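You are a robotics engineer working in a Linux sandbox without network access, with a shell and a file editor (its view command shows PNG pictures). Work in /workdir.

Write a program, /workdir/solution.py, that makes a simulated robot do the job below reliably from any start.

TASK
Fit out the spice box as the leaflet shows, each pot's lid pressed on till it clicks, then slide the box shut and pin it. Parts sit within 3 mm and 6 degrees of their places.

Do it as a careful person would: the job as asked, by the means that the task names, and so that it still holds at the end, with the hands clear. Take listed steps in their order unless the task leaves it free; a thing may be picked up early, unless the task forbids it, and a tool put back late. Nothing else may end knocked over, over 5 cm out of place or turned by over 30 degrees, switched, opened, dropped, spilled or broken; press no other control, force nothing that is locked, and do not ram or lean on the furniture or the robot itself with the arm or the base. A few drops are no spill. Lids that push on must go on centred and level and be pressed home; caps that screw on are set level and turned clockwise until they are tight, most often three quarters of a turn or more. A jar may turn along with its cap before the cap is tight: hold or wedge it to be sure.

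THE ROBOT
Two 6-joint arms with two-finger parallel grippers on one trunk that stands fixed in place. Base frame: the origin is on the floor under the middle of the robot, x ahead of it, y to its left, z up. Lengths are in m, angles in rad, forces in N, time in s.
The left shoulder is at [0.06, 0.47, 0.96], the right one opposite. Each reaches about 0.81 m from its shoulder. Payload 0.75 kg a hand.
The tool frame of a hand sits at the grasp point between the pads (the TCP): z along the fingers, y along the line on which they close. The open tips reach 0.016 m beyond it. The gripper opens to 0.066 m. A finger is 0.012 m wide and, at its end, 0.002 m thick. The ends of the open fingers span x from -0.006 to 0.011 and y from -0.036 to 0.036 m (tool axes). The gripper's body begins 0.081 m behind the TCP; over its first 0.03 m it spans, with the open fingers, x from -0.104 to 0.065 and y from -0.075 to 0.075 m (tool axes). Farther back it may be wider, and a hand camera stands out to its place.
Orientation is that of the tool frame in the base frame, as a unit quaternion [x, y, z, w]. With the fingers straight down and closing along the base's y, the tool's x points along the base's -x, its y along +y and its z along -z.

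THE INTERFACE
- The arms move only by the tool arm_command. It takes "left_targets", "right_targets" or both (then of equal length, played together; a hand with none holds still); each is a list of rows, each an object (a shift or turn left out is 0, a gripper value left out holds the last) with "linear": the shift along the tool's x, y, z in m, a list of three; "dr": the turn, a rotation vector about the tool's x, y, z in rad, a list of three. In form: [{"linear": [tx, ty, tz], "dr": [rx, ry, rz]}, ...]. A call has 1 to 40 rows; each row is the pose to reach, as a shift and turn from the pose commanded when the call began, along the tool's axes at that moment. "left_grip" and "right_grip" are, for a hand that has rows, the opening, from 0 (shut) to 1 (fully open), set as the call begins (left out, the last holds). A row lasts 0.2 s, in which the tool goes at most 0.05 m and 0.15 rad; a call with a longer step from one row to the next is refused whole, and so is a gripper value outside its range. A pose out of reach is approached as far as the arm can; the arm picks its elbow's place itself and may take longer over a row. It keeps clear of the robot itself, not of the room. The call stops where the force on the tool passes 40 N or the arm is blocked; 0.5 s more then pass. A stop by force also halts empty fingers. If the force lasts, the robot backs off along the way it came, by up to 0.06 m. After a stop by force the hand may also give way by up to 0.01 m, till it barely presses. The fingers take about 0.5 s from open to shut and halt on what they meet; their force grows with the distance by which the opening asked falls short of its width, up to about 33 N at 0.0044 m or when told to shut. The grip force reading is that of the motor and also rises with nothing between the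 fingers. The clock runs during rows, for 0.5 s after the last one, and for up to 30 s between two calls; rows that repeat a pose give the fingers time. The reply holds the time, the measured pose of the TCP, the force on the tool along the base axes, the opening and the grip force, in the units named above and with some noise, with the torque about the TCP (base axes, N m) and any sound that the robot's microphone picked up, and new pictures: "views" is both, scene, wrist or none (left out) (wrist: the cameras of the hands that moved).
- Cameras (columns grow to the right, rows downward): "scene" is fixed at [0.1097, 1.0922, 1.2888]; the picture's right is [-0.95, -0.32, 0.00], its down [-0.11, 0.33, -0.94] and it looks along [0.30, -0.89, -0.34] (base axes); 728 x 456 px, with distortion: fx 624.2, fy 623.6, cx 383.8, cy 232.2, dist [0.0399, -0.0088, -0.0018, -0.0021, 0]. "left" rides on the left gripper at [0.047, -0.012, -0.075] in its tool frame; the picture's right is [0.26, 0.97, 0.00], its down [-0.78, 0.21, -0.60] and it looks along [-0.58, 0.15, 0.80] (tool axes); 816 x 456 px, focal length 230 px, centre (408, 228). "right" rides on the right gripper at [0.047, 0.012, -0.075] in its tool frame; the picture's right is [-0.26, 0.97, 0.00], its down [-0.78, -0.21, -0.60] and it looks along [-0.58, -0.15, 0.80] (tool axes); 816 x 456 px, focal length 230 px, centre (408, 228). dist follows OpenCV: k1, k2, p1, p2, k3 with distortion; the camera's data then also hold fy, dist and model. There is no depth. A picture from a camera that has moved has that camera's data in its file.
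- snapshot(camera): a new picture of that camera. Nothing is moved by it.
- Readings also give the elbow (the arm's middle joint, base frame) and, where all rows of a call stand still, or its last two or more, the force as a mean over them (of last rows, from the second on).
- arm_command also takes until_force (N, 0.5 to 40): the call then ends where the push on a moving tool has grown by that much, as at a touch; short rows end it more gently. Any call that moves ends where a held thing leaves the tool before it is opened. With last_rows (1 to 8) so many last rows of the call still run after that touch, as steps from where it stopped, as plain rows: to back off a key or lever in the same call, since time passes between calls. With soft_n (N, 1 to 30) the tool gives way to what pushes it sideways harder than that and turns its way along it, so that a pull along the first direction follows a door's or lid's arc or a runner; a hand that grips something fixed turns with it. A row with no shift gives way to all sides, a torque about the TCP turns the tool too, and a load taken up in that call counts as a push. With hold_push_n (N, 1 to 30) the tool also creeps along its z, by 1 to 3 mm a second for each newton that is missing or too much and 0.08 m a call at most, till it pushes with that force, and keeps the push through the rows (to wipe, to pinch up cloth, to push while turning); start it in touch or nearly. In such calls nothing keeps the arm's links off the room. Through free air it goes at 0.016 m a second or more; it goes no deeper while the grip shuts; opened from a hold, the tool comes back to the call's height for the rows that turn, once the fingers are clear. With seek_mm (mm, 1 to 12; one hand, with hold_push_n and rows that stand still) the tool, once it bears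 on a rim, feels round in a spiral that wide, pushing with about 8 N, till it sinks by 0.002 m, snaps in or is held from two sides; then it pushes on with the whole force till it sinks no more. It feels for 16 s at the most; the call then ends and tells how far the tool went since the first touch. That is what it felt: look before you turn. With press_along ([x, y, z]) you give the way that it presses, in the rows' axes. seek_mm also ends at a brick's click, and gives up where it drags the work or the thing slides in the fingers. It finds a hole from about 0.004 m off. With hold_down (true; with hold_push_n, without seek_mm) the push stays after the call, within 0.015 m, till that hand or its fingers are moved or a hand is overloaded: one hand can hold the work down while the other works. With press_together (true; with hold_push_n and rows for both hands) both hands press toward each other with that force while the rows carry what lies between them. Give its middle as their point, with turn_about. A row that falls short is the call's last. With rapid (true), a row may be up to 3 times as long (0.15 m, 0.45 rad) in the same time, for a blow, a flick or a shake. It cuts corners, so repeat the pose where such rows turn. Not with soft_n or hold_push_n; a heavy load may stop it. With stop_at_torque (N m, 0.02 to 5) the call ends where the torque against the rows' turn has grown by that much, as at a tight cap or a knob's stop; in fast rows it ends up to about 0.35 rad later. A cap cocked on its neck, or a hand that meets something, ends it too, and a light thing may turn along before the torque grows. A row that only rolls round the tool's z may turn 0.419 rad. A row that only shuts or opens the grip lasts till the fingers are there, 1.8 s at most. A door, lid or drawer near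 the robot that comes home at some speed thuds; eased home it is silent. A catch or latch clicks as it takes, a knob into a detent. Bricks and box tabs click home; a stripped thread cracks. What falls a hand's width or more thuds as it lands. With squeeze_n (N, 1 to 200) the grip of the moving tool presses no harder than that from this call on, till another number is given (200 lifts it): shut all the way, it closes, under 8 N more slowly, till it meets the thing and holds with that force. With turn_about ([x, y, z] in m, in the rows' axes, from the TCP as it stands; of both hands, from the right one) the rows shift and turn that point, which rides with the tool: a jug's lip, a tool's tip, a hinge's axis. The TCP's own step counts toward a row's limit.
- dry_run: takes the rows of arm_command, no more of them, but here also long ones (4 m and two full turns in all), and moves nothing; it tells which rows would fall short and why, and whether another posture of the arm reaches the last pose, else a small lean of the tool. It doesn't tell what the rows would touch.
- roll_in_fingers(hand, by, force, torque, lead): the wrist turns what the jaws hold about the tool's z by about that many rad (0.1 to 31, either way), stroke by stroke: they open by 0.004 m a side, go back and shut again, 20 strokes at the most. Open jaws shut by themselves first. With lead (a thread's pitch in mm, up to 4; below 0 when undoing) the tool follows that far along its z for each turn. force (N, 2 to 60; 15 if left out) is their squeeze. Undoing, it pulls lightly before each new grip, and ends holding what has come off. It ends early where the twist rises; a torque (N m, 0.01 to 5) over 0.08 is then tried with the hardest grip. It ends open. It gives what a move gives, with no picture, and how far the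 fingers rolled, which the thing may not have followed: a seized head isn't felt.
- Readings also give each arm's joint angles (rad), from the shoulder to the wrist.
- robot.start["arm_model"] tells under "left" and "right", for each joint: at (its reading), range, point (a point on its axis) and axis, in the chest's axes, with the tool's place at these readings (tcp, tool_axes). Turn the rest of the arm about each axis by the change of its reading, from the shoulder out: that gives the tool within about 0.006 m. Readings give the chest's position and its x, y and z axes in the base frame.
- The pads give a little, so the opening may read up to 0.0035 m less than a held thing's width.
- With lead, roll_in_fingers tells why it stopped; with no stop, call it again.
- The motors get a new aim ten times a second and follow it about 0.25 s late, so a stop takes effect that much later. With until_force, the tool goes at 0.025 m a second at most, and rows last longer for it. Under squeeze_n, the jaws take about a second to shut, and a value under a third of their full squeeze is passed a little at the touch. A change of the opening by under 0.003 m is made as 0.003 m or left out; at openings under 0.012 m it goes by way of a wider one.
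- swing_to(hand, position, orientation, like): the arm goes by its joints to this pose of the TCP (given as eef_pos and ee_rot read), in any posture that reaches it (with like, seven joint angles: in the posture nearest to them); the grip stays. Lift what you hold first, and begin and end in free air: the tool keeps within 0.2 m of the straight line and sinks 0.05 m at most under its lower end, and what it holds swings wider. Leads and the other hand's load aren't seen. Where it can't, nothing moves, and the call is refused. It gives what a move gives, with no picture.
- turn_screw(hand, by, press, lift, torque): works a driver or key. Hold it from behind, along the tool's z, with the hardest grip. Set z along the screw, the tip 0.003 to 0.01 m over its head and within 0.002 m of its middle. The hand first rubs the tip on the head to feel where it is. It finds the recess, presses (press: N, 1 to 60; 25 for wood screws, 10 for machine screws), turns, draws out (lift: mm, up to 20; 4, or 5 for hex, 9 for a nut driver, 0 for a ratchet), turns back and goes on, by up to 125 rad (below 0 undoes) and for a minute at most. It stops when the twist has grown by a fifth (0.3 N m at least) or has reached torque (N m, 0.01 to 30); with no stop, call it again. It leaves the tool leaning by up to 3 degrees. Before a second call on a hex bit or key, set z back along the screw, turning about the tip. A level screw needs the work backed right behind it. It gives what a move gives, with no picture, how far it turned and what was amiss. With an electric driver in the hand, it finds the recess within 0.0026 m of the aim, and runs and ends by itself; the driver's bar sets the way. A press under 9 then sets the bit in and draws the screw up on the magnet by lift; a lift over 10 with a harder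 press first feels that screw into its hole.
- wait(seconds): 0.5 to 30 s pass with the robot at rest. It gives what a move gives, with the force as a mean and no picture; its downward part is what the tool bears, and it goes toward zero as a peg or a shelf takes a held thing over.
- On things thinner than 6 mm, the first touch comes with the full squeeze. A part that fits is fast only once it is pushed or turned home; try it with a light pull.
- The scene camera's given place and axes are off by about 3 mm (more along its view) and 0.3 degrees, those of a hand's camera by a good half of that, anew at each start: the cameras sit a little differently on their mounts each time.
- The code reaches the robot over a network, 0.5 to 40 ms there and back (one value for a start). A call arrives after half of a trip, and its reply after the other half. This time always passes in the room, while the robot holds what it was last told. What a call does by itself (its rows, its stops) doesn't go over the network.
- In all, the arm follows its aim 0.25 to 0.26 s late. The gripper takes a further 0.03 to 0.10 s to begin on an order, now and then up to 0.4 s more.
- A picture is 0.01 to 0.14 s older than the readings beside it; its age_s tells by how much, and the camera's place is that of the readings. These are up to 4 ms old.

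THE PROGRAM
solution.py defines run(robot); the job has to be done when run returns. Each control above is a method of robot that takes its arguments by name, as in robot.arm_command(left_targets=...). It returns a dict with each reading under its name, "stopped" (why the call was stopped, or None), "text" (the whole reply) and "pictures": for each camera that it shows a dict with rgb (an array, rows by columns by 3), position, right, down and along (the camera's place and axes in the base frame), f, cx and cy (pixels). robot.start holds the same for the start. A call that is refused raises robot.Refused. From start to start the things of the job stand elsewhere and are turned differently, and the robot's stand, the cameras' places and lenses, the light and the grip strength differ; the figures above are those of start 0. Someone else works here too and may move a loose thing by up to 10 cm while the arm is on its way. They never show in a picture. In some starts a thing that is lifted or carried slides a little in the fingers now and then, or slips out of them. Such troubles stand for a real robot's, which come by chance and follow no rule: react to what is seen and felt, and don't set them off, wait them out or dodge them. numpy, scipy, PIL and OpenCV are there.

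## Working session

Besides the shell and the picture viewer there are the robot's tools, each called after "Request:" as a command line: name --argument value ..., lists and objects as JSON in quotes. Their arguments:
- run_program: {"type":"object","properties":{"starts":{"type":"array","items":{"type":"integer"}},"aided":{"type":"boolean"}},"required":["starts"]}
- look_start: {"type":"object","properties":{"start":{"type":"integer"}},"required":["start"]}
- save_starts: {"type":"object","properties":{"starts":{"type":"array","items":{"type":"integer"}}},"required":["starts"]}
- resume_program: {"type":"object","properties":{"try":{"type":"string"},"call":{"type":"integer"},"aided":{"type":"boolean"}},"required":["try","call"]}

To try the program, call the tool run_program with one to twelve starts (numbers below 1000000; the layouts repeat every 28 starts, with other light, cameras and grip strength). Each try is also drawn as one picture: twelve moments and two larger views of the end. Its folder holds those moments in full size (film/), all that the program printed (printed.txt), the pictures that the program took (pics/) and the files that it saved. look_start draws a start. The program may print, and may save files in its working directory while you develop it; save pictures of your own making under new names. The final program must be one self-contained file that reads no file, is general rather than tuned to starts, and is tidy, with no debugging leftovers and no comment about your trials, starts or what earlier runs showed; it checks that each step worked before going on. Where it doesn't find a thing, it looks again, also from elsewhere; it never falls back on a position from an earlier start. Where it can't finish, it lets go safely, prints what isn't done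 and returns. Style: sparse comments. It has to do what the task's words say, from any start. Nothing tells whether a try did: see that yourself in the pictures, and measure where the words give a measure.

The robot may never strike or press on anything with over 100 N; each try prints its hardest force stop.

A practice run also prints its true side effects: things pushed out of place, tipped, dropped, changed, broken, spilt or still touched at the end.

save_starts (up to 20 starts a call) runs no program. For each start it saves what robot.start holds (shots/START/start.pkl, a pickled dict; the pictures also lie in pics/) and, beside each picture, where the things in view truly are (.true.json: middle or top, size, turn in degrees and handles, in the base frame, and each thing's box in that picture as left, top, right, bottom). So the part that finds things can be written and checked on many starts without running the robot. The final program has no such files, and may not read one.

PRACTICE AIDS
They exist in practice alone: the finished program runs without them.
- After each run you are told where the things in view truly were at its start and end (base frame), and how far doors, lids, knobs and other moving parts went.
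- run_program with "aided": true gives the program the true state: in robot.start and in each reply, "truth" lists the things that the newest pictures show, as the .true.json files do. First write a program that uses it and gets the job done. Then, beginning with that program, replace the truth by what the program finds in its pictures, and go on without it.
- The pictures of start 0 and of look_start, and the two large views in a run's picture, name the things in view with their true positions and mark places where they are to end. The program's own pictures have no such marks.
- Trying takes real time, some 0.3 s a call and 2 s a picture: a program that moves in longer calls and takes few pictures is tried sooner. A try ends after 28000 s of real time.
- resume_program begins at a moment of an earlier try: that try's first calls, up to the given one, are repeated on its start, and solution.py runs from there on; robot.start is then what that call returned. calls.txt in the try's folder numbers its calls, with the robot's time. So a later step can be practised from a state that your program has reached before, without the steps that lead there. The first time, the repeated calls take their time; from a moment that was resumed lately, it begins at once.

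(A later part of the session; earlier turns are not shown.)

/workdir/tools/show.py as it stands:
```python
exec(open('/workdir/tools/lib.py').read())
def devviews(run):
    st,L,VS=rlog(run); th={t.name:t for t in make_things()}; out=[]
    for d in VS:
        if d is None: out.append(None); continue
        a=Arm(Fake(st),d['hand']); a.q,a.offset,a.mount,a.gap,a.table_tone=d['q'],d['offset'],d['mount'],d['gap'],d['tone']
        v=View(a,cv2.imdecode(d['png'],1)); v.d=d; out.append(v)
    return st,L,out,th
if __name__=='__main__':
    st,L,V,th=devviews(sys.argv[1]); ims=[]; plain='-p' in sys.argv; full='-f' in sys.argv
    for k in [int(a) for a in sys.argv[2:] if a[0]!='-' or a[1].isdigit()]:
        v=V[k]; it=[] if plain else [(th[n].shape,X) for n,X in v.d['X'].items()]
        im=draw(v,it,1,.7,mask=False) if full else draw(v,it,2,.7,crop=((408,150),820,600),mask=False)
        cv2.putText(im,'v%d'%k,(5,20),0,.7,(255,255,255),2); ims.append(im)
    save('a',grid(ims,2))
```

View /workdir/runs/017_start84/film.png

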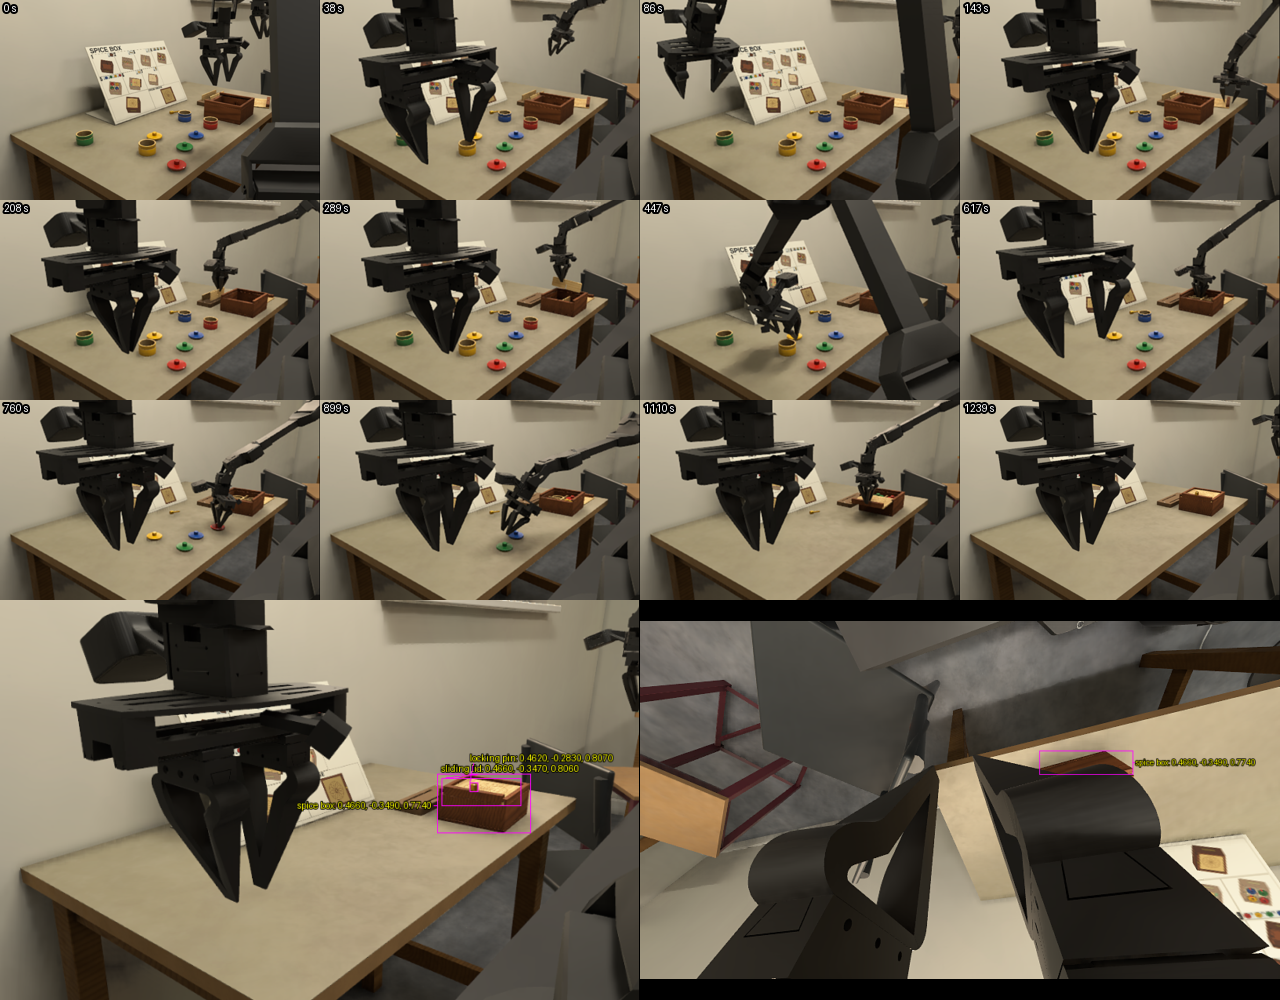

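```bash
cd /workdir; grep -v "feel\|  track\| err \|take " runs/017_start84/notes.txt | sed 's/np.float64//g' | cut -c1-150
```

```text
[0 v-1] ===== find the parts
[0 v-1] CHECK 00
[51 v25] ===== fit the lower divider
[51 v25] CHECK 01
[51 v25] relocate sliding lid present inf ('right', (0.47), 0.0, array([  468. ,  -518. , -1570.8]), 'total 0.22')
[62 v27] gap 13.5 [-0.9  0.1 -1.3  0.9  9.8 -8.6]
[70 v29] relocate box present inf ('right', (0.02), 0.0, array([ 450. , -338. , 1570.8]), 'total 0.54')
[79 v31] gap 8.5 [-0.4  0.5  0.4  0.3  2.7  3.8]
[87 v33] fetch lower divider ((0.46), 0.2)
[101 v35] gap 2.7 [ 0.2  0.1 -0.3  0.7  0.1 -2.2]
[107 v38] rel [ 0.4  0.3 69.6 -3.2  3.6 -1.3] True [ 449.4 -338.  1565.7]
[110 v39] rel [  0.2   0.9  43.6   3.3 -18.6   3.6] True [ 449.3 -337.9 1567.9]
[114 v40] rel [ 0.   0.4 28.  -2.7 -8.   1.5] True [ 449.4 -337.9 1567.6]
[116 v41] rel [-1.   0.4  9.1  3.1 16.6 -0.9] True [ 449.5 -338.  1569.6]
[117 v41] push 2 [ 0.3 -0.4 -0.7  5.2  2.6  0.9]
[118 v41] push 5 [ 0.1 -0.3 -0.5  0.8  1.3 -2. ]
[120 v42] rel [-0.1  0.4  0.8  4.2  0.4 -0. ] True [ 449.4 -337.9 1570.1]
[123 v43] locate lower divider q 0.93 seen 0.52 like 0.66 [-0.2 -0.3  0.1  5.7  0.2 -1.7]
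[123 v43] confirm lower divider [-0.3  0.1  0.1]
[123 v43] ===== fit the upper divider
[123 v43] CHECK 02
[124 v43] fetch upper divider ((0.95), 0.2)
[135 v45] gap 2.7 [ 0.4  0.6  1.1 -4.4 -3.2  4.2]
[145 v48] rel [ 0.5 -0.6 68.8  0.  -6.1 -1.7] True [ 449.3 -338.5 1571. ]
[151 v49] rel [ 0.2 -0.4 47.2 -2.3  1.3 -7.4] True [ 449.3 -339.  1574.9]
[153 v50] rel [ -0.3  -0.7  44.7 -15.6  -0.9 -11.6] True [ 449.4 -339.  1576.6]
[153 v50] stuck
[166 v52] rel [-0.1  0.2 67.7 -1.5 -1.5 -3.1] True [ 452.5 -345.5 1583.3]
[168 v53] rel [-0.5 -0.3 52.7 -1.6 24.3 -9.1] True [ 454.1 -345.7 1585.9]
[168 v53] stuck
[174 v55] rel [ 1.4 -0.2 70.3 -2.2 -4.4 -3. ] True [ 454.4 -345.7 1587.1]
[176 v56] rel [ -2.7  -0.7  52.5  -3.9 145.6   8.6] True [ 455.8 -345.7 1589.6]
[176 v56] stuck
[178 v56] TROUBLE the upper divider does not go in
[185 v58] rel [ 0.6  0.5 68.4  1.2 -1.   2.2] True [ 456.1 -345.8 1590. ]
[191 v59] rel [-0.5 -0.3 46.7 -1.3 13.6 -6.2] True [ 457.2 -345.9 1592.5]
[193 v60] rel [-0.7 -0.4 45.1  1.5 11.6 -3.8] True [ 457.6 -345.8 1593.2]
[193 v60] stuck
[209 v62] rel [ -1.9  -0.3  69.8  -3.4   2.2 -12.1] True [ 457.4 -346.5 1607.3]
[211 v63] rel [ -5.7  -0.2  50.3   2.6 215.5  -2. ] True [ 458.7 -346.6 1611.1]
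[211 v63] stuck
[219 v65] rel [ 0.7  0.4 67.9 -0.4 -4.1 -0.6] True [ 459.  -346.7 1612.5]
[222 v66] rel [-0.4 -0.  45.6  1.3 -7.7 -2.1] True [ 458.3 -346.8 1614.7]
[226 v67] rel [  0.7  -0.3  28.2  -2.1 -11.2   1.7] True [ 457.9 -346.8 1618.2]
[229 v68] rel [-0.3  0.1  7.9  0.9 -3.9 -4.2] True [ 457.3 -347.2 1623.4]
[230 v68] push 2 [-0.9 -0.1 -6.8  3.1 -1.8  3.8]
[231 v68] push 5 [-1.1  0.  -6.4  4.6  0.1  1.5]
[233 v69] rel [-0.9  0.2  6.8  4.5 -1.6 -4.6] True [ 457.7 -347.5 1626.3]
[234 v69] push 8 [-1.4  0.2 -5.9  4.5  6.9  4.6]
[235 v69] push 12 [-1.7  0.3 -5.5  6.4 10.8  4.2]
[237 v70] rel [-1.2  0.1  5.7  4.   6.3 -4.2] True [ 458.5 -347.6 1626.8]
[240 v71] locate upper divider q 0.90 seen 0.78 like 0.84 [-0.2  0.3  0.2 -0.4 -0.2  0.6]
[240 v71] confirm upper divider [-0.4 -1.3  0.2]
[240 v71] ===== set in the red pot
[240 v71] CHECK 03
[241 v71] fetch red pot ((0.33), 0.0)
[248 v73] gap 3.5 [-1.  -0.5  1.   0.1  2.2 -3. ]
[255 v76] rel [ 0.6 -0.2 43.6 -0.7 -4.4 -2.9] True [ 458.2 -348.3 1628.6]
[259 v77] rel [ 0.5  0.1  7.3 -1.3  0.3  4.3] True [ 458.1 -348.2 1629.9]
[263 v78] locate red pot q 0.75 seen 0.78 like 0.07 [ 0.  -2.8  0.3 -9.5 -4.2 -0. ]
[263 v78] confirm red pot [-2.   0.1  0.3]
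[263 v78] ===== set in the yellow pot
[263 v78] CHECK 04
[264 v78] fetch yellow pot None
[264 v78] relocate yellow pot present 16.06 ('left', (0.77), 0.6, array([  432. ,   -86. , -1047.2]), 'total 0.49')
[276 v80] gap 48.8 [-1.6  2.  -0.9 13.5  8.9 -1.5]
[284 v82] fetch yellow pot ((0.11), 0.0)
[295 v84] gap 2.2 [-0.3 -0.5  0.7 -2.3  2.5 -3.3]
[302 v87] rel [-0.5  0.6 43.6 -2.1  3.3  1.8] True [ 460.7 -346.9 1635.6]
[308 v88] rel [ 0.3 -0.7  9.3  2.6  2.7 -3.1] True [ 460.7 -346.7 1635.8]
[312 v89] locate yellow pot q 0.72 seen 0.80 like 0.02 [ 0.2  0.2  0.6  1.3 -5.3  0. ]
[312 v89] confirm yellow pot [-0.  -1.4  0.6]
[312 v89] ===== set in the green pot
[312 v89] CHECK 05
[313 v89] fetch green pot None
[313 v89] relocate green pot present 19.56 ('left', (1.32), 0.6, array([  432. ,   -86. , -1047.2]), 'total 0.64')
[323 v91] gap 47.8 [-0.1  0.3 -0.2 -5.9 -0.8  7. ]
[332 v93] fetch green pot ((0.1), 0.0)
[344 v95] gap 3.5 [ 0.8 -0.3  0.8 -1.2  3.4  4.7]
[354 v98] rel [-2.7  3.1 42.8 11.5  8.5  2.3] True [ 462.3 -346.4 1633.8]
[360 v99] rel [-0.  -0.1  9.4  0.8 -2.5  5.5] True [ 462.4 -346.2 1631.7]
[364 v100] locate green pot q 0.75 seen 0.71 like 0.03 [-0.5  0.7  0.6 -4.7 -5.6  0. ]
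[364 v100] confirm green pot [-0.5  1.7  0.6]
[364 v100] ===== set in the blue pot
[364 v100] CHECK 06
[365 v100] fetch blue pot None
[365 v100] relocate blue pot present 13.31 ('right', (1.09), 0.45, array([ 450. , -158. , -523.6]), 'total 0.15')
[375 v102] gap 47.8 [-1.  -1.  -3.4 -3.2  8.  -1.6]
[385 v104] fetch blue pot ((0.01), 0.0)
[396 v106] gap 3.5 [-1.5 -0.6 -2.9 -3.9  6.2  2.7]
[404 v109] rel [-0.9 -0.6 42.7 -8.7  3.8  3.6] True [ 462.7 -346.6 1633.7]
[410 v110] rel [-1.3  1.8 10.5  6.9 -4.9  3.6] True [ 462.5 -346.7 1633.3]
[414 v111] locate blue pot q 0.79 seen 0.82 like 0.05 [-0.1 -0.7  0.6  0.8 -7.3  0. ]
[414 v111] confirm blue pot [1.4 0.5 0.6]
[414 v111] ===== press on the red lid
[414 v111] CHECK 07
[415 v111] fetch red pot lid None
[415 v111] relocate red pot lid present 15.12 ('left', (0.78), 0.6, array([  432. ,   -86. , -1047.2]), 'total 0.69')
[427 v113] gap 12.3 [ 0.2 -0.4 -0.2 -7.8 -4.   6.6]
[435 v115] fetch red pot lid ((0.19), 0.15)
[450 v117] gap 12.5 [-0.1  0.  -1.8  3.5  1.9  0.8]
[456 v120] rel [-0.6 -0.1 28.7 -2.   8.   4.1] True [ 462.3 -345.8 1632.4]
[462 v121] rel [ 0.1 -1.1 11.7 -7.  -8.4  0.1] True [ 462.4 -345.4 1632.6]
[466 v122] rel [ 0.  -0.7  2.   6.7 -4.6  4.9] True [ 462.3 -345.2 1632.4]
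[467 v122]    >> None ['heard: snap']
[467 v122] push 8 [-1.1  0.6 -0.   4.2  1.8 -5.7]
[469 v123] rel [-0.1 -1.3  0.5 -0.3 -6.7 -3.2] True [ 462.2 -345.3 1632. ]
[475 v124] rel [-0.7  1.6  1.3 11.6 30.8  3.4] True [ 462.4 -345.3 1632.5]
[478 v125] rel [-0.3  0.2  0.8  0.6 -4.4  1.8] True [ 462.3 -345.3 1632.3]
[481 v126] locate red pot lid q 0.68 seen 0.82 like 0.69 [ 0.4 -0.3  0.2 -3.1  3.8 -0. ]
[481 v126] confirm red pot lid [ 0.1 -0.1  0.2]
[481 v126] ===== press on the yellow lid
[481 v126] CHECK 08
[482 v126] fetch yellow pot lid None
[482 v126] relocate yellow pot lid present 15.25 ('left', (0.85), 0.45, array([  414. ,   -68. , -1047.2]), 'total 0.92')
[494 v128] gap 12.5 [-1.6  0.4 -0.2 -1.7  3.7 -0.1]
[502 v130] fetch yellow pot lid ((0.2), 0.15)
[509 v132] gap 12.5 [-0.8 -0.5  0.5 -3.1  2.8  3.8]
[515 v135] rel [-0.   0.3 27.9 -2.2  2.2  6.9] True [ 462.3 -345.3 1631.5]
[517 v136] rel [ 0.6  0.9  9.2 -1.8 -1.   2.2] True [ 462.4 -345.4 1632.1]
[519 v137] rel [0.1 0.4 1.8 3.9 0.6 0.8] True [ 462.3 -345.4 1631.2]
[520 v137]    >> None ['heard: snap']
[520 v137] push 8 [ -0.3   0.    0.6   5.7   6.  -12. ]
[522 v138] rel [ 0.4  0.9  0.3 10.8 -3.4 11.5] True [ 462.2 -345.4 1629.6]
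[526 v139] rel [-0.2 -0.2  0.1 -2.8  0.  -5.3] True [ 462.2 -345.4 1630.5]
[529 v140] locate yellow pot lid q 0.68 seen 0.95 like 0.36 [ 0.1 -0.  -0.4  0.4  1.6  0. ]
[529 v140] confirm yellow pot lid [ 0.1 -0.2 -0.4]
[529 v140] ===== press on the green lid
[529 v140] CHECK 09
[530 v140] fetch green pot lid None
[530 v140] relocate green pot lid present 13.85 ('right', (1.61), 0.6, array([ 432. , -140. , -523.6]), 'total 0.27')
[540 v142] gap 12.5 [-0.1 -0.7 -1.4  4.7  5.7  3.6]
[548 v144] fetch green pot lid ((0.0), 0.0)
[560 v146] gap 12.5 [-0.3  0.1  0.4 -1.3  0.1 -1.9]
[566 v149] rel [-0.1  0.3 29.2  6.5  7.5 -1.6] True [ 462.3 -345.9 1631.3]
[568 v150] rel [  0.    0.6   9.   12.7 -10.5   0.5] True [ 462.4 -345.8 1631.5]
[570 v151] rel [ 0.1 -0.3  1.6  5.2  1.5 -1.6] True [ 462.5 -345.8 1630.9]
[571 v151]    >> None ['heard: snap']
[571 v151] push 8 [ 0.1 -0.1  0.1  0.3  2.  -1.2]
[573 v152] rel [-0.2  1.   0.3  5.2 -1.6 -0.6] True [ 462.5 -345.7 1631.8]
[579 v153] rel [0.  0.9 0.6 2.1 8.  3. ] True [ 462.5 -345.6 1631. ]
[582 v154] locate green pot lid q 0.71 seen 0.85 like 0.61 [-0.3  0.2  0.1  3.1  1.6  0. ]
[582 v154] confirm green pot lid [-0.2  1.   0.1]
[582 v154] ===== press on the blue lid
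[582 v154] CHECK 10
[583 v154] fetch blue pot lid None
[583 v154] relocate blue pot lid present 12.60 ('right', (0.94), 0.45, array([ 432. , -140. , -523.6]), 'total 0.18')
[593 v156] gap 12.5 [ 0.4 -0.4  0.8  3.9 -1.  -2.2]
[601 v158] fetch blue pot lid ((0.0), 0.0)
[611 v160] gap 12.5 [ 0.6  0.5 -0.7 -1.9 -0.5 -0.5]
[619 v163] rel [ -0.3  -0.7  27.6   4.  -12.2  -9.7] True [ 462.6 -346.3 1635. ]
[624 v164] rel [ 1.2  0.7  8.  -7.5  4.1 -0.3] True [ 462.6 -346.6 1635.7]
[626 v165] rel [-0.2 -0.3  1.3 -1.  -2.5  2.1] True [ 462.5 -346.4 1635.4]
[627 v165] push 8 [ 0.5 -0.1  0.3  0.4  0.7 -2.1]
[628 v165]    >> None ['heard: snap']
[628 v165] push 14 [ 0.9  0.4  1.8  0.4  0.7 -2.1]
[630 v166] rel [-1.  -0.3 -0.4 -4.4  0.6  2.3] True [ 462.4 -346.4 1635.3]
[633 v167] rel [-0.9 -0.5 -0.9 -9.5  3.7 -3.9] True [ 462.4 -346.3 1633.4]
[639 v168] rel [ 0.8 -0.4 -0.8 -3.9 -3.5 -1.3] True [ 462.5 -346.4 1633.4]
[642 v169] locate blue pot lid q 0.72 seen 0.85 like 0.89 [-0.3  0.2 -0.5 -0.3  4.4 -0. ]
[642 v169] confirm blue pot lid [-0.  -0.5 -0.5]
[642 v169] ===== slide the box shut
[642 v169] CHECK 11
[643 v169] fetch sliding lid ((1.16), 0.0)
[654 v171] gap 13.5 [-1.4  0.1 -1.5  3.3  8.  -2.6]
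[662 v174] rel [146.4   1.3   1.2  15.2   2.4  -0.2] True [ 463.  -346.3 1635.1]
[665 v175] rel [140.9   1.1   2.5  -2.   -1.7   2.3] True [ 463.2 -345.4 1632. ]
[669 v176] rel [134.2  -0.3   0.4 -12.9  17.3  -4.5] True [ 463.1 -345.6 1630.3]
[675 v177] rel [121.1   0.5   0.3  -8.8  18.8   4. ] False [ 463.1 -345.6 1630.3]
[680 v178] rel [89.8  0.2  0.8 -2.4  8.3  2.9] False [ 463.1 -345.6 1630.3]
[683 v179] rel [50.3 -0.7  0.8 -6.2  2.9  3.6] True [ 463.  -345.8 1633.7]
[687 v180] rel [14.7  0.4  1.1 -4.9 -0.7  0.6] True [ 462.9 -347.  1631.4]
[690 v181] rel [ 0.1  0.   0.2  2.9 -6.2 -0.2] True [ 463.1 -346.9 1632.7]
[695 v182] rel [-0.5  0.2 -0.2  1.2  2.5  3.2] True [ 463.  -348.5 1639.2]
[698 v183] locate sliding lid q 0.68 seen 0.57 like 0.89 [ 1.3  0.5  0.5 -0.6  9.1 -5.1]
[698 v183] confirm sliding lid [0.8 0.7 0.5]
[698 v183] ===== pin it
[698 v183] CHECK 12
[699 v183] fetch pin None
[699 v183] relocate pin present inf ('right', (2.18), 0.95, array([  468. ,  -554. , -1570.8]), 'total 1.93')
[710 v185] gap 12.3 [ 0.5 -0.9 -0.1  0.5  3.9 -8.8]
[719 v187] fetch pin ((0.69), 0.6)
[726 v189] gap 12.5 [-0.6 -0.1  1.4  4.1  6.2 -3.2]
[735 v192] rel [-0.6  0.5 34.8 -2.7 -0.6 -7.6] True [ 462.4 -349.9 1641.9]
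[737 v193] rel [-1.2 -0.2 32.3  3.   8.2 -3.6] True [ 462.2 -350.  1643. ]
[742 v194] rel [  1.2  -0.   24.1  -9.4 -48.8   3.9] True [ 462.1 -350.  1642.2]
[745 v195] rel [  0.8   0.2  13.7  -4.4 -13.6  -4. ] True [ 462.  -350.2 1642.8]
[747 v196] rel [ -5.3  -0.3  -1.2  -1.4 111.3  -0.6] True [ 462.1 -350.2 1642.7]
[748 v196] push 4 [  0.6  -0.2   1.5 -13.6 -12.5   5.4]
[749 v196] push 8 [  0.8  -0.1   1.7 -20.3  -8.   10.2]
[750 v196] push 14 [  2.6   0.1   3.7 -44.  -23.6  31.6]
[752 v197] rel [  5.6   0.4   2.8   7.6 -22.8   2.2] True [ 462.8 -350.1 1637.5]
[755 v198] locate pin q 0.62 seen 0.57 like 0.43 [-4.  -0.2 -0.2 -1.1 -2.4  0. ]
[755 v198] confirm pin [-0.6 -1.5 -0.2]
[756 v198] real 925 s
```

```bash
cd /workdir && sed -n '/fit the upper/,/set in the red/p' runs/017_start84/notes.txt | sed 's/np.float64//g' | cut -c1-130 | grep -v "rel " | head -50; echo; sed -n '/fit the lower/,$p' runs/017_start85/notes.txt | sed 's/np.float64//g' | cut -c1-130 | head -90
```

```text
[123 v43] ===== fit the upper divider
[123 v43] CHECK 02
[124 v43] fetch upper divider ((0.95), 0.2)
[127 v44] take upper divider True [-0.  0.  0.  0.  0.  0.]
[129 v45] take upper divider True [-0.1  0.   0.   0.   0.   0.1]
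[134 v45] err [ 1.1  0.5  1.5  1.2 -6.1  1.4]
[135 v45] gap 2.7 [ 0.4  0.6  1.1 -4.4 -3.2  4.2]
[137 v46] feel upper divider q 0.97 0.98 seen 0.42 gap 2.7 [ 0.   0.2 -0.4 -4.6  7.9  0.2]
[139 v47] feel upper divider q 0.93 0.98 seen 0.43 gap 2.7 [ -0.2   0.5   0.7  16.8 -47.5   6.5]
[145 v48] feel upper divider q 0.96 0.98 seen 0.43 gap 2.7 [ -0.2   0.5   0.8  18.3 -47.5   5.4]
[151 v49] feel upper divider q 0.95 0.98 seen 0.43 gap 2.7 [ -0.4   0.4   0.7  13.8 -50.6   6.3]
[153 v50] feel upper divider q 0.95 0.98 seen 0.43 gap 2.7 [  0.    0.1  -0.1   5.9 -42.1  14.9]
[153 v50] stuck
[163 v51] feel upper divider q 0.93 0.98 seen 0.43 gap 2.7 [ -0.    0.   -0.1   2.8 -49.5  15.5]
[163 v51]   track box q 0.86 seen 0.50 like 0.99 [-6.7 -3.3  0.6  1.8  4.1  5. ]
[166 v52] feel upper divider q 0.95 0.98 seen 0.43 gap 2.7 [ -0.1   0.   -0.1   3.1 -48.1  15.8]
[168 v53] feel upper divider q 0.92 0.98 seen 0.43 gap 2.7 [ -0.3   0.    0.    5.2 -62.5  20.1]
[168 v53] stuck
[172 v54] feel upper divider q 0.91 0.98 seen 0.43 gap 2.7 [ -0.2  -0.    0.1   3.5 -62.3  21.4]
[174 v55] feel upper divider q 0.91 0.98 seen 0.43 gap 2.7 [  1.   -0.    0.4   3.6 -58.5  21.6]
[176 v56] feel upper divider q 0.87 0.97 seen 0.44 gap 2.7 [   3.2    0.3   -2.5    3.8 -203.3    8.2]
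[176 v56] stuck
[178 v56] TROUBLE the upper divider does not go in
[181 v57] feel upper divider q 0.98 0.99 seen 0.44 gap 2.7 [ 0.3  0.  -0.2 -1.  -2.4  0.1]
[185 v58] feel upper divider q 0.98 0.99 seen 0.44 gap 2.7 [ 0.3  0.  -0.2 -1.1 -2.9  0.2]
[191 v59] feel upper divider q 0.98 0.98 seen 0.45 gap 2.7 [ -0.1  -0.1  -0.1  -2.2 -13.8   2.7]
[193 v60] feel upper divider q 0.97 0.98 seen 0.43 gap 2.7 [  0.2  -0.2  -0.4   0.6 -15.5  10.2]
[193 v60] stuck
[203 v61] feel upper divider q 0.97 0.98 seen 0.44 gap 2.7 [  0.2  -0.3  -0.5  -2.4 -16.7   5.9]
[209 v62] feel upper divider q 0.97 0.98 seen 0.43 gap 2.7 [  0.1  -0.3  -0.5  -2.9 -14.    6.7]
[211 v63] feel upper divider q 0.87 0.97 seen 0.46 gap 2.7 [   3.7    0.    -2.9    0.5 -222.3    3.5]
[211 v63] stuck
[215 v64] feel upper divider q 0.97 0.97 seen 0.46 gap 2.7 [ 0.2  0.  -0.2 -0.4 -4.9 -1.2]
[219 v65] feel upper divider q 0.98 0.98 seen 0.45 gap 2.7 [ 0.   0.  -0.3 -1.4 -4.  -1.8]
[222 v66] feel upper divider q 0.98 0.98 seen 0.46 gap 2.7 [ 0.1 -0.  -0.3 -2.2 -2.   0.2]
[226 v67] feel upper divider q 0.98 0.98 seen 0.44 gap 2.7 [ 0.2  0.  -0.3 -2.2  9.9 -1. ]
[229 v68] feel upper divider q 0.95 0.95 seen 0.42 gap 2.7 [ 0.4  0.1 -0.3  1.  13.1 -3.7]
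[230 v68] push 2 [-0.9 -0.1 -6.8  3.1 -1.8  3.8]
[231 v68] push 5 [-1.1  0.  -6.4  4.6  0.1  1.5]
[233 v69] feel upper divider q 0.95 0.96 seen 0.42 gap 2.7 [ 0.2  0.1 -0.4  1.2 14.2 -4.2]
[234 v69] push 8 [-1.4  0.2 -5.9  4.5  6.9  4.6]
[235 v69] push 12 [-1.7  0.3 -5.5  6.4 10.8  4.2]
[237 v70] feel upper divider q 0.95 0.96 seen 0.41 gap 2.7 [ 0.1  0.1 -0.4  1.  16.6 -5.2]
[240 v71] locate upper divider q 0.90 seen 0.78 like 0.84 [-0.2  0.3  0.2 -0.4 -0.2  0.6]
[240 v71] confirm upper divider [-0.4 -1.3  0.2]
[240 v71] ===== set in the red pot

[51 v25] ===== fit the lower divider
[51 v25] CHECK 01
[51 v25] relocate box present inf ('right', (0.17), 0.0, array([  504. ,  -162. , -2356.2]), 'total 2.11')
[53 v26] take box True [-0.1  0.1  0.   0.   0.   0.1]
[57 v27] take box True [-0.2  0.2  0.   0.   0.   0.2]
[61 v27] err [ 0.2  0.   0.4  0.8 -2.   1.5]
[62 v27] gap 8.6 [-0.6 -0.2 -0.1 -3.5  2.2  1.7]
[64 v28] feel box q 0.77 0.77 seen 0.54 gap 8.6 [ -0.1  -0.4   0.2 -14.4   5.1   1.5]
[64 v28]   track red pot lid q 0.74 seen 0.78 like 0.87 [ -0.8 -13.3   2.5  42.4   3.3   0. ]
[66 v29] feel box q 0.79 0.79 seen 0.54 gap 8.6 [ -0.2  -0.4   0.3 -15.2   5.3   1.7]
[74 v29] fetch lower divider ((0.55), 0.32)
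[76 v30] take lower divider True [ 0.2 -0.2  0.   0.   0.  -1.2]
[78 v31]   track upper divider q 0.89 seen 0.29 like 0.00 False
[78 v31] take lower divider True [ 0.2 -0.1  0.   0.   0.  -0.4]
[83 v31] err [-1.  -0.3 -1.1  0.1  1.6  1. ]
[84 v31] gap 2.9 [-0.2 -0.8 -1.6 -2.9 -1.1  0.9]
[86 v32] feel lower divider q 0.96 0.97 seen 0.27 gap 2.9 [ 0.7 -0.1 -0.2 -4.1 14.6 -0. ]
[86 v32]   track rack q 0.68 seen 0.32 like 0.97 False
[86 v32]   track upper divider q 0.88 seen 0.25 like 0.39 False
[88 v33] feel lower divider q 0.93 0.93 seen 0.27 gap 2.9 [ 0.9 -0.1 -0.2 -2.3  8.2  1.5]
[94 v34] feel lower divider q 0.91 0.93 seen 0.27 gap 2.9 [ 0.9 -0.1 -0.3 -4.1  8.9  2.6]
[94 v34] rel [ 0.6  0.7 69.7  2.2 -3.1  7.6] True [  502.4  -161.2 -2355. ]
[96 v35] feel lower divider q 0.81 0.85 seen 0.27 gap 2.9 [  1.1  -0.1  -0.3  -5.5 -25.2   3.8]
[96 v35] rel [ -0.5   0.6  45.8   3.7 -33.9   0. ] True [  503.1  -160.5 -2356. ]
[98 v36] feel lower divider q 0.82 0.85 seen 0.24 gap 2.9 [  1.   -0.1  -0.2  -3.5 -10.3   3. ]
[98 v36] rel [-0.3  0.6 30.8 -3.4 11.6  0.3] True [  502.9  -160.5 -2355.9]
[100 v37] feel lower divider q 0.72 0.77 seen 0.23 gap 2.9 [ 0.9  0.  -0.2 -3.2  1.7  2.9]
[100 v37] rel [-0.5  0.3 20.1 -0.3  9.1 -0.1] True [  503.7  -159.5 -2356.4]
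[100 v37] stuck
[112 v38] feel lower divider q 0.90 0.91 seen 0.27 gap 2.9 [  1.   -0.1  -0.1  -2.6 -17.    2.2]
[116 v39] feel lower divider q 0.85 0.87 seen 0.27 gap 2.9 [  1.1  -0.1  -0.2  -4.8 -23.1   2.3]
[116 v39] rel [ 0.3  1.3 69.2  0.7 -4.6  5.1] True [  504.1  -159.7 -2362.6]
[122 v40] feel lower divider q 0.85 0.88 seen 0.27 gap 2.9 [  1.2  -0.1  -0.3  -5.8 -25.6   2.6]
[122 v40] rel [ 0.7  0.2 45.5  1.6 -5.   1.4] True [  504.4  -159.5 -2364.2]
[125 v41] feel lower divider q 0.86 0.88 seen 0.21 gap 2.9 [  1.1  -0.1  -0.1  -4.7 -14.5   3.5]
[125 v41] rel [-0.5 -0.2 28.4 -3.4  7.9 -2. ] True [  503.8  -159.7 -2364.5]
[127 v42] feel lower divider q 0.78 0.79 seen 0.17 gap 2.9 [ 0.7 -0.  -0.2 -4.5 -2.6  0.9]
[127 v42] rel [-0.1 -0.3 15.8  1.5 12.8  0.2] True [  503.6  -159.9 -2364.3]
[127 v42] stuck
[142 v43] feel lower divider q 0.85 0.86 seen 0.27 gap 2.9 [  1.1  -0.1  -0.1  -3.1 -18.6   1.9]
[145 v44] feel lower divider q 0.87 0.89 seen 0.27 gap 2.9 [  1.1  -0.1  -0.2  -4.6 -18.7   2.5]
[145 v44] rel [-1.   1.  70.4  3.8  4.9 -1.4] True [  503.9  -159.8 -2365.4]
[147 v45] feel lower divider q 0.85 0.88 seen 0.27 gap 2.9 [  1.2  -0.1  -0.3  -6.  -22.1   2.1]
[147 v45] rel [-0.8  0.  44.8  0.2 -0.2  0.6] True [  504.   -159.8 -2366. ]
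[149 v46] feel lower divider q 0.81 0.80 seen 0.22 gap 2.9 [ 0.9 -0.1 -0.2 -5.1 -9.2  4. ]
[149 v46] rel [-0.4  0.3 30.4 -1.7 11.2  0.9] True [  503.9  -159.9 -2366.1]
[151 v47] feel lower divider q 0.82 0.77 seen 0.19 gap 2.9 [ 0.6  0.  -0.4 -1.5 -2.3  3.6]
[151 v47] rel [-0.1  0.5 17.2 -5.   7.2 -0.5] True [  504.   -159.6 -2366.8]
[151 v47] stuck
[158 v47] TROUBLE the lower divider does not go in
[160 v48] feel lower divider q 0.87 0.87 seen 0.27 gap 2.9 [  1.   -0.1  -0.1  -3.1 -15.6   2. ]
[164 v49] feel lower divider q 0.86 0.86 seen 0.27 gap 2.9 [  1.   -0.1  -0.3  -4.  -14.9   3.4]
[164 v49] rel [ 0.3 -0.6 70.   1.7  1.6 -3.5] True [  503.9  -159.6 -2362.4]
[170 v50] feel lower divider q 0.76 0.75 seen 0.27 gap 2.9 [  1.5   0.1   0.1  -1.6 -12.3  14.1]
[170 v50] rel [-2.9  2.3 41.1 -3.5  6.7 -6.4] True [  505.1  -158.3 -2361. ]
[173 v51] feel lower divider q 0.78 0.84 seen 0.25 gap 2.9 [ 1.5  0.1  0.  -1.4 -0.1 10.5]
[173 v51] rel [-2.3  0.6 31.   1.  10.   6.2] True [  506.5  -156.8 -2361.1]
[175 v52] feel lower divider q 0.67 0.75 seen 0.26 gap 2.9 [ 1.6 -0.1  0.1 -8.5 -8.1  4.5]
[175 v52] rel [ -0.5   0.3  27.2   8.1 -15.5  11.5] True [  508.2  -155.8 -2362.8]
[175 v52] stuck
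[190 v53] feel lower divider q 0.81 0.79 seen 0.27 gap 2.9 [ 1.1 -0.1 -0.1 -3.4 -6.7  9. ]
[192 v54] feel lower divider q 0.74 0.89 seen 0.27 gap 2.9 [   4.2    0.3   -4.4    1.4 -141.4    4.3]
[194 v55] feel lower divider q 0.87 0.88 seen 0.27 gap 2.9 [-0.  -0.  -0.   0.  -2.9  0.8]
[196 v56] feel lower divider q 0.92 0.94 seen 0.29 gap 2.9 [ 0.2 -0.2 -0.4 -3.2 -9.8  6.2]
[196 v56]   track box q 0.90 seen 0.38 like 1.00 [ -24.4    6.3   -0.    -2.     0.  -107.6]
[198 v57] feel lower divider q 0.85 0.86 seen 0.27 gap 2.9 [ 0.1 -0.1 -0.2 -2.3 -0.8  2.8]
[204 v58] feel lower divider q 0.87 0.88 seen 0.27 gap 2.9 [ 0.1 -0.1 -0.1 -3.2 -3.4  1. ]
[204 v58] rel [-0.6  0.7 68.1  3.3 -0.2 -1.5] True [  528.8  -144.6 -2471.8]
[206 v59] feel lower divider q 0.87 0.87 seen 0.27 gap 2.9 [ 0.5  0.2 -0.1  1.2  3.9  2.5]
[206 v59] rel [-2.  -0.3 47.4 -3.1  3.5 -3.2] True [  529.8  -143.8 -2473.1]
[208 v60] feel lower divider q 0.86 0.87 seen 0.27 gap 2.9 [ 0.6  0.2  0.2  0.7  1.4 10.7]
[208 v60] rel [-2.5 -0.7 35.7 -4.8 -9.5 -5.7] True [  531.5  -142.5 -2474.4]
[208 v60] stuck
[221 v61] feel lower divider q 0.75 0.74 seen 0.27 gap 2.9 [ 0.6  0.1  0.3  0.3  0.6 13.8]
[225 v62] feel lower divider q 0.80 0.84 seen 0.27 gap 2.9 [ 0.7  0.2  0.2  0.4 -0.6 10.2]
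[225 v62] rel [-1.7  0.8 67.2  2.1  2.7  3. ] True [  532.   -142.2 -2474.7]
[231 v63] feel lower divider q 0.86 0.86 seen 0.27 gap 2.9 [ 0.7  0.3  0.2  2.6 -0.1 10.5]
[231 v63] rel [-0.3  1.1 45.2 -2.7  1.7  7.9] True [  532.2  -141.9 -2475.2]
[235 v64] feel lower divider q 0.83 0.82 seen 0.27 gap 2.9 [ 0.5  0.2  0.3  1.8 -2.3 12.3]
[235 v64] rel [  0.6   0.1  29.7   0.4 -10.4  -0.7] True [  532.4  -141.9 -2475.1]
[237 v65] feel lower divider q 0.66 0.65 seen 0.27 gap 2.9 [ -0.9   0.3  -0.   -0.3 -12.9  11.1]
[237 v65] rel [  5.9   0.2  17.2   3.1 -32.3   2.4] True [  533.8  -141.  -2477.2]
[237 v65] stuck
[245 v65] TROUBLE the lower divider does not go in
[248 v66] feel lower divider q 0.61 0.63 seen 0.27 gap 2.9 [-0.3  0.6  0.2  5.9 -7.9 13.7]
[252 v67] feel lower divider q 0.68 0.69 seen 0.27 gap 2.9 [-0.4  0.6  0.3  4.4 -2.5 12.6]
[252 v67] rel [ 0.   0.4 70.9  1.2  7.3 -2.3] True [  533.4  -141.7 -2474.1]
[255 v68] feel lower divider q 0.70 0.75 seen 0.27 gap 2.9 [ -0.3   0.4   0.2  -0.  -12.1  13.5]
[255 v68] rel [ -0.3   0.1  42.8   5.3 -10.7  -3.3] True [  533.5  -141.9 -2473.2]
[257 v69] feel lower divider q 0.67 0.70 seen 0.27 gap 2.9 [-0.3  0.4  0.3  2.1 -4.2 14.4]
```

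```bash
cd /workdir && export OMP_NUM_THREADS=1 && python3 tools/show.py 017_start84 49 50 53 70 -p
```

```text
(no output)
```

View /workdir/v/a.png

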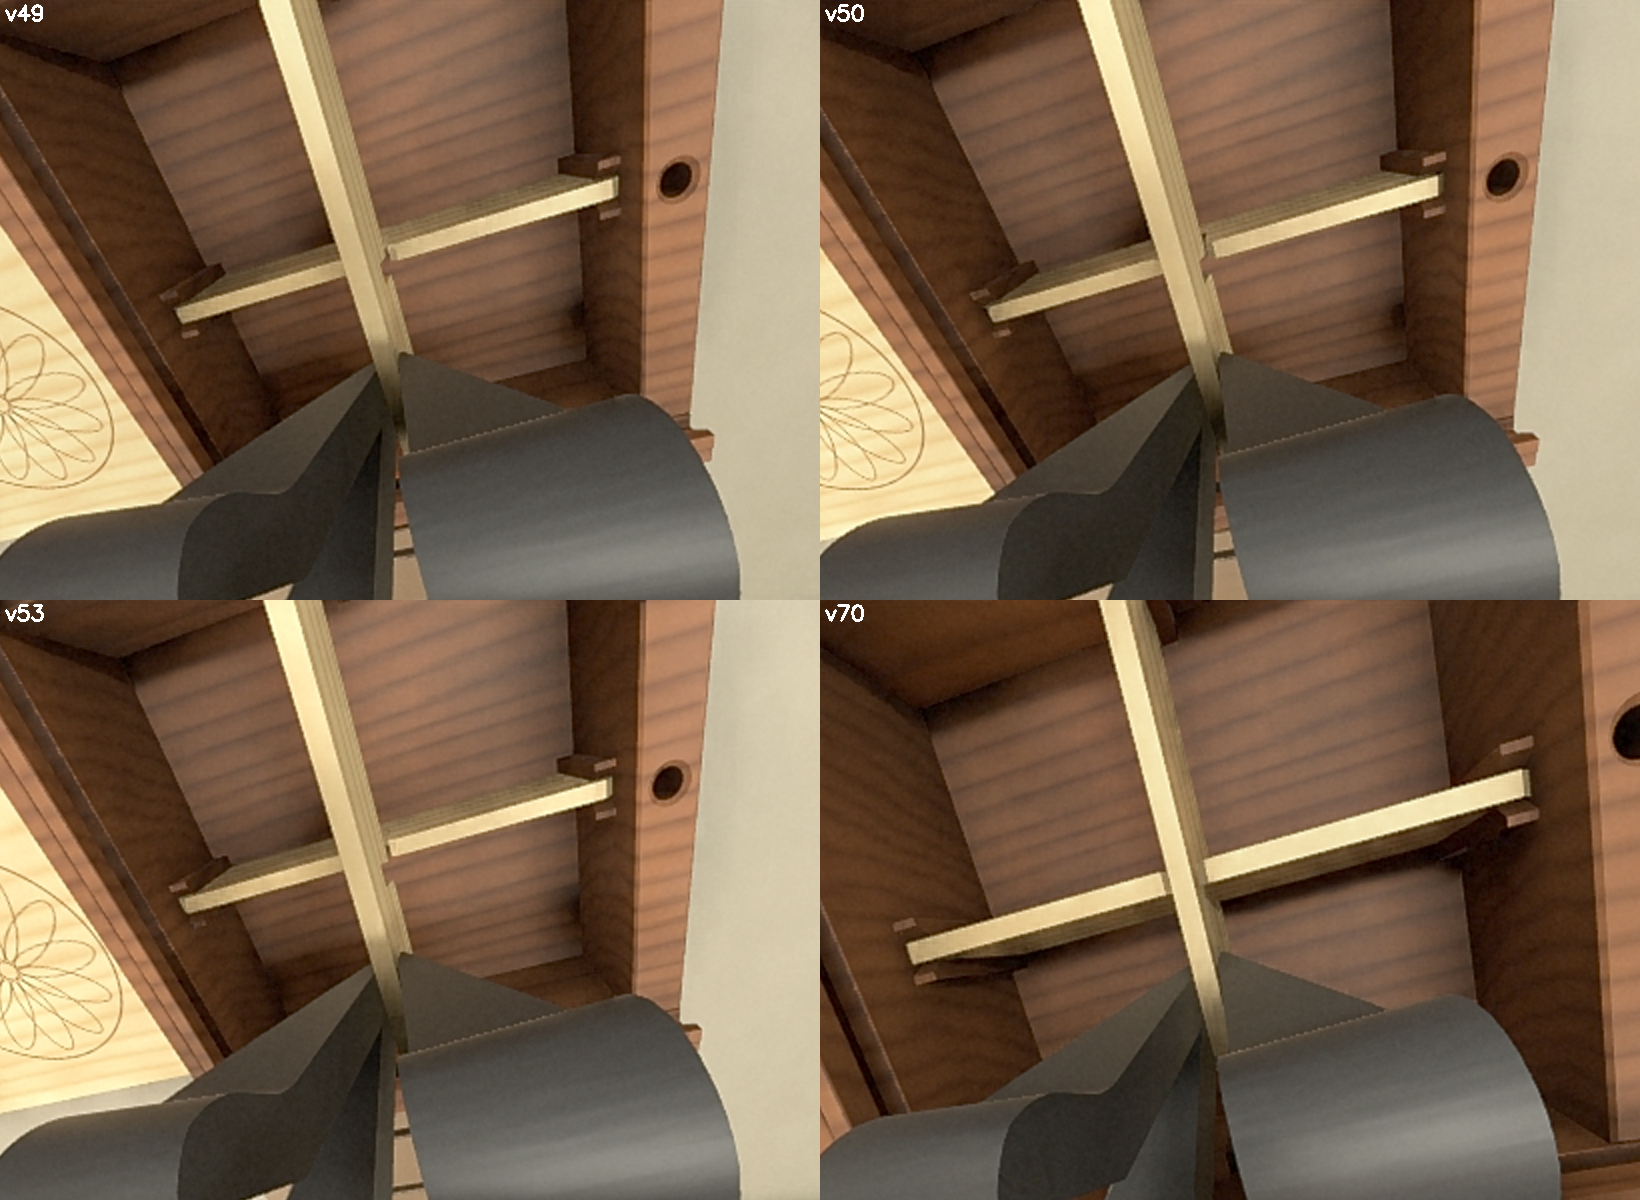

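```bash
cd /workdir && export OMP_NUM_THREADS=1 && python3 tools/show.py 017_start85 31 34 36 37
```

```text
(no output)
```

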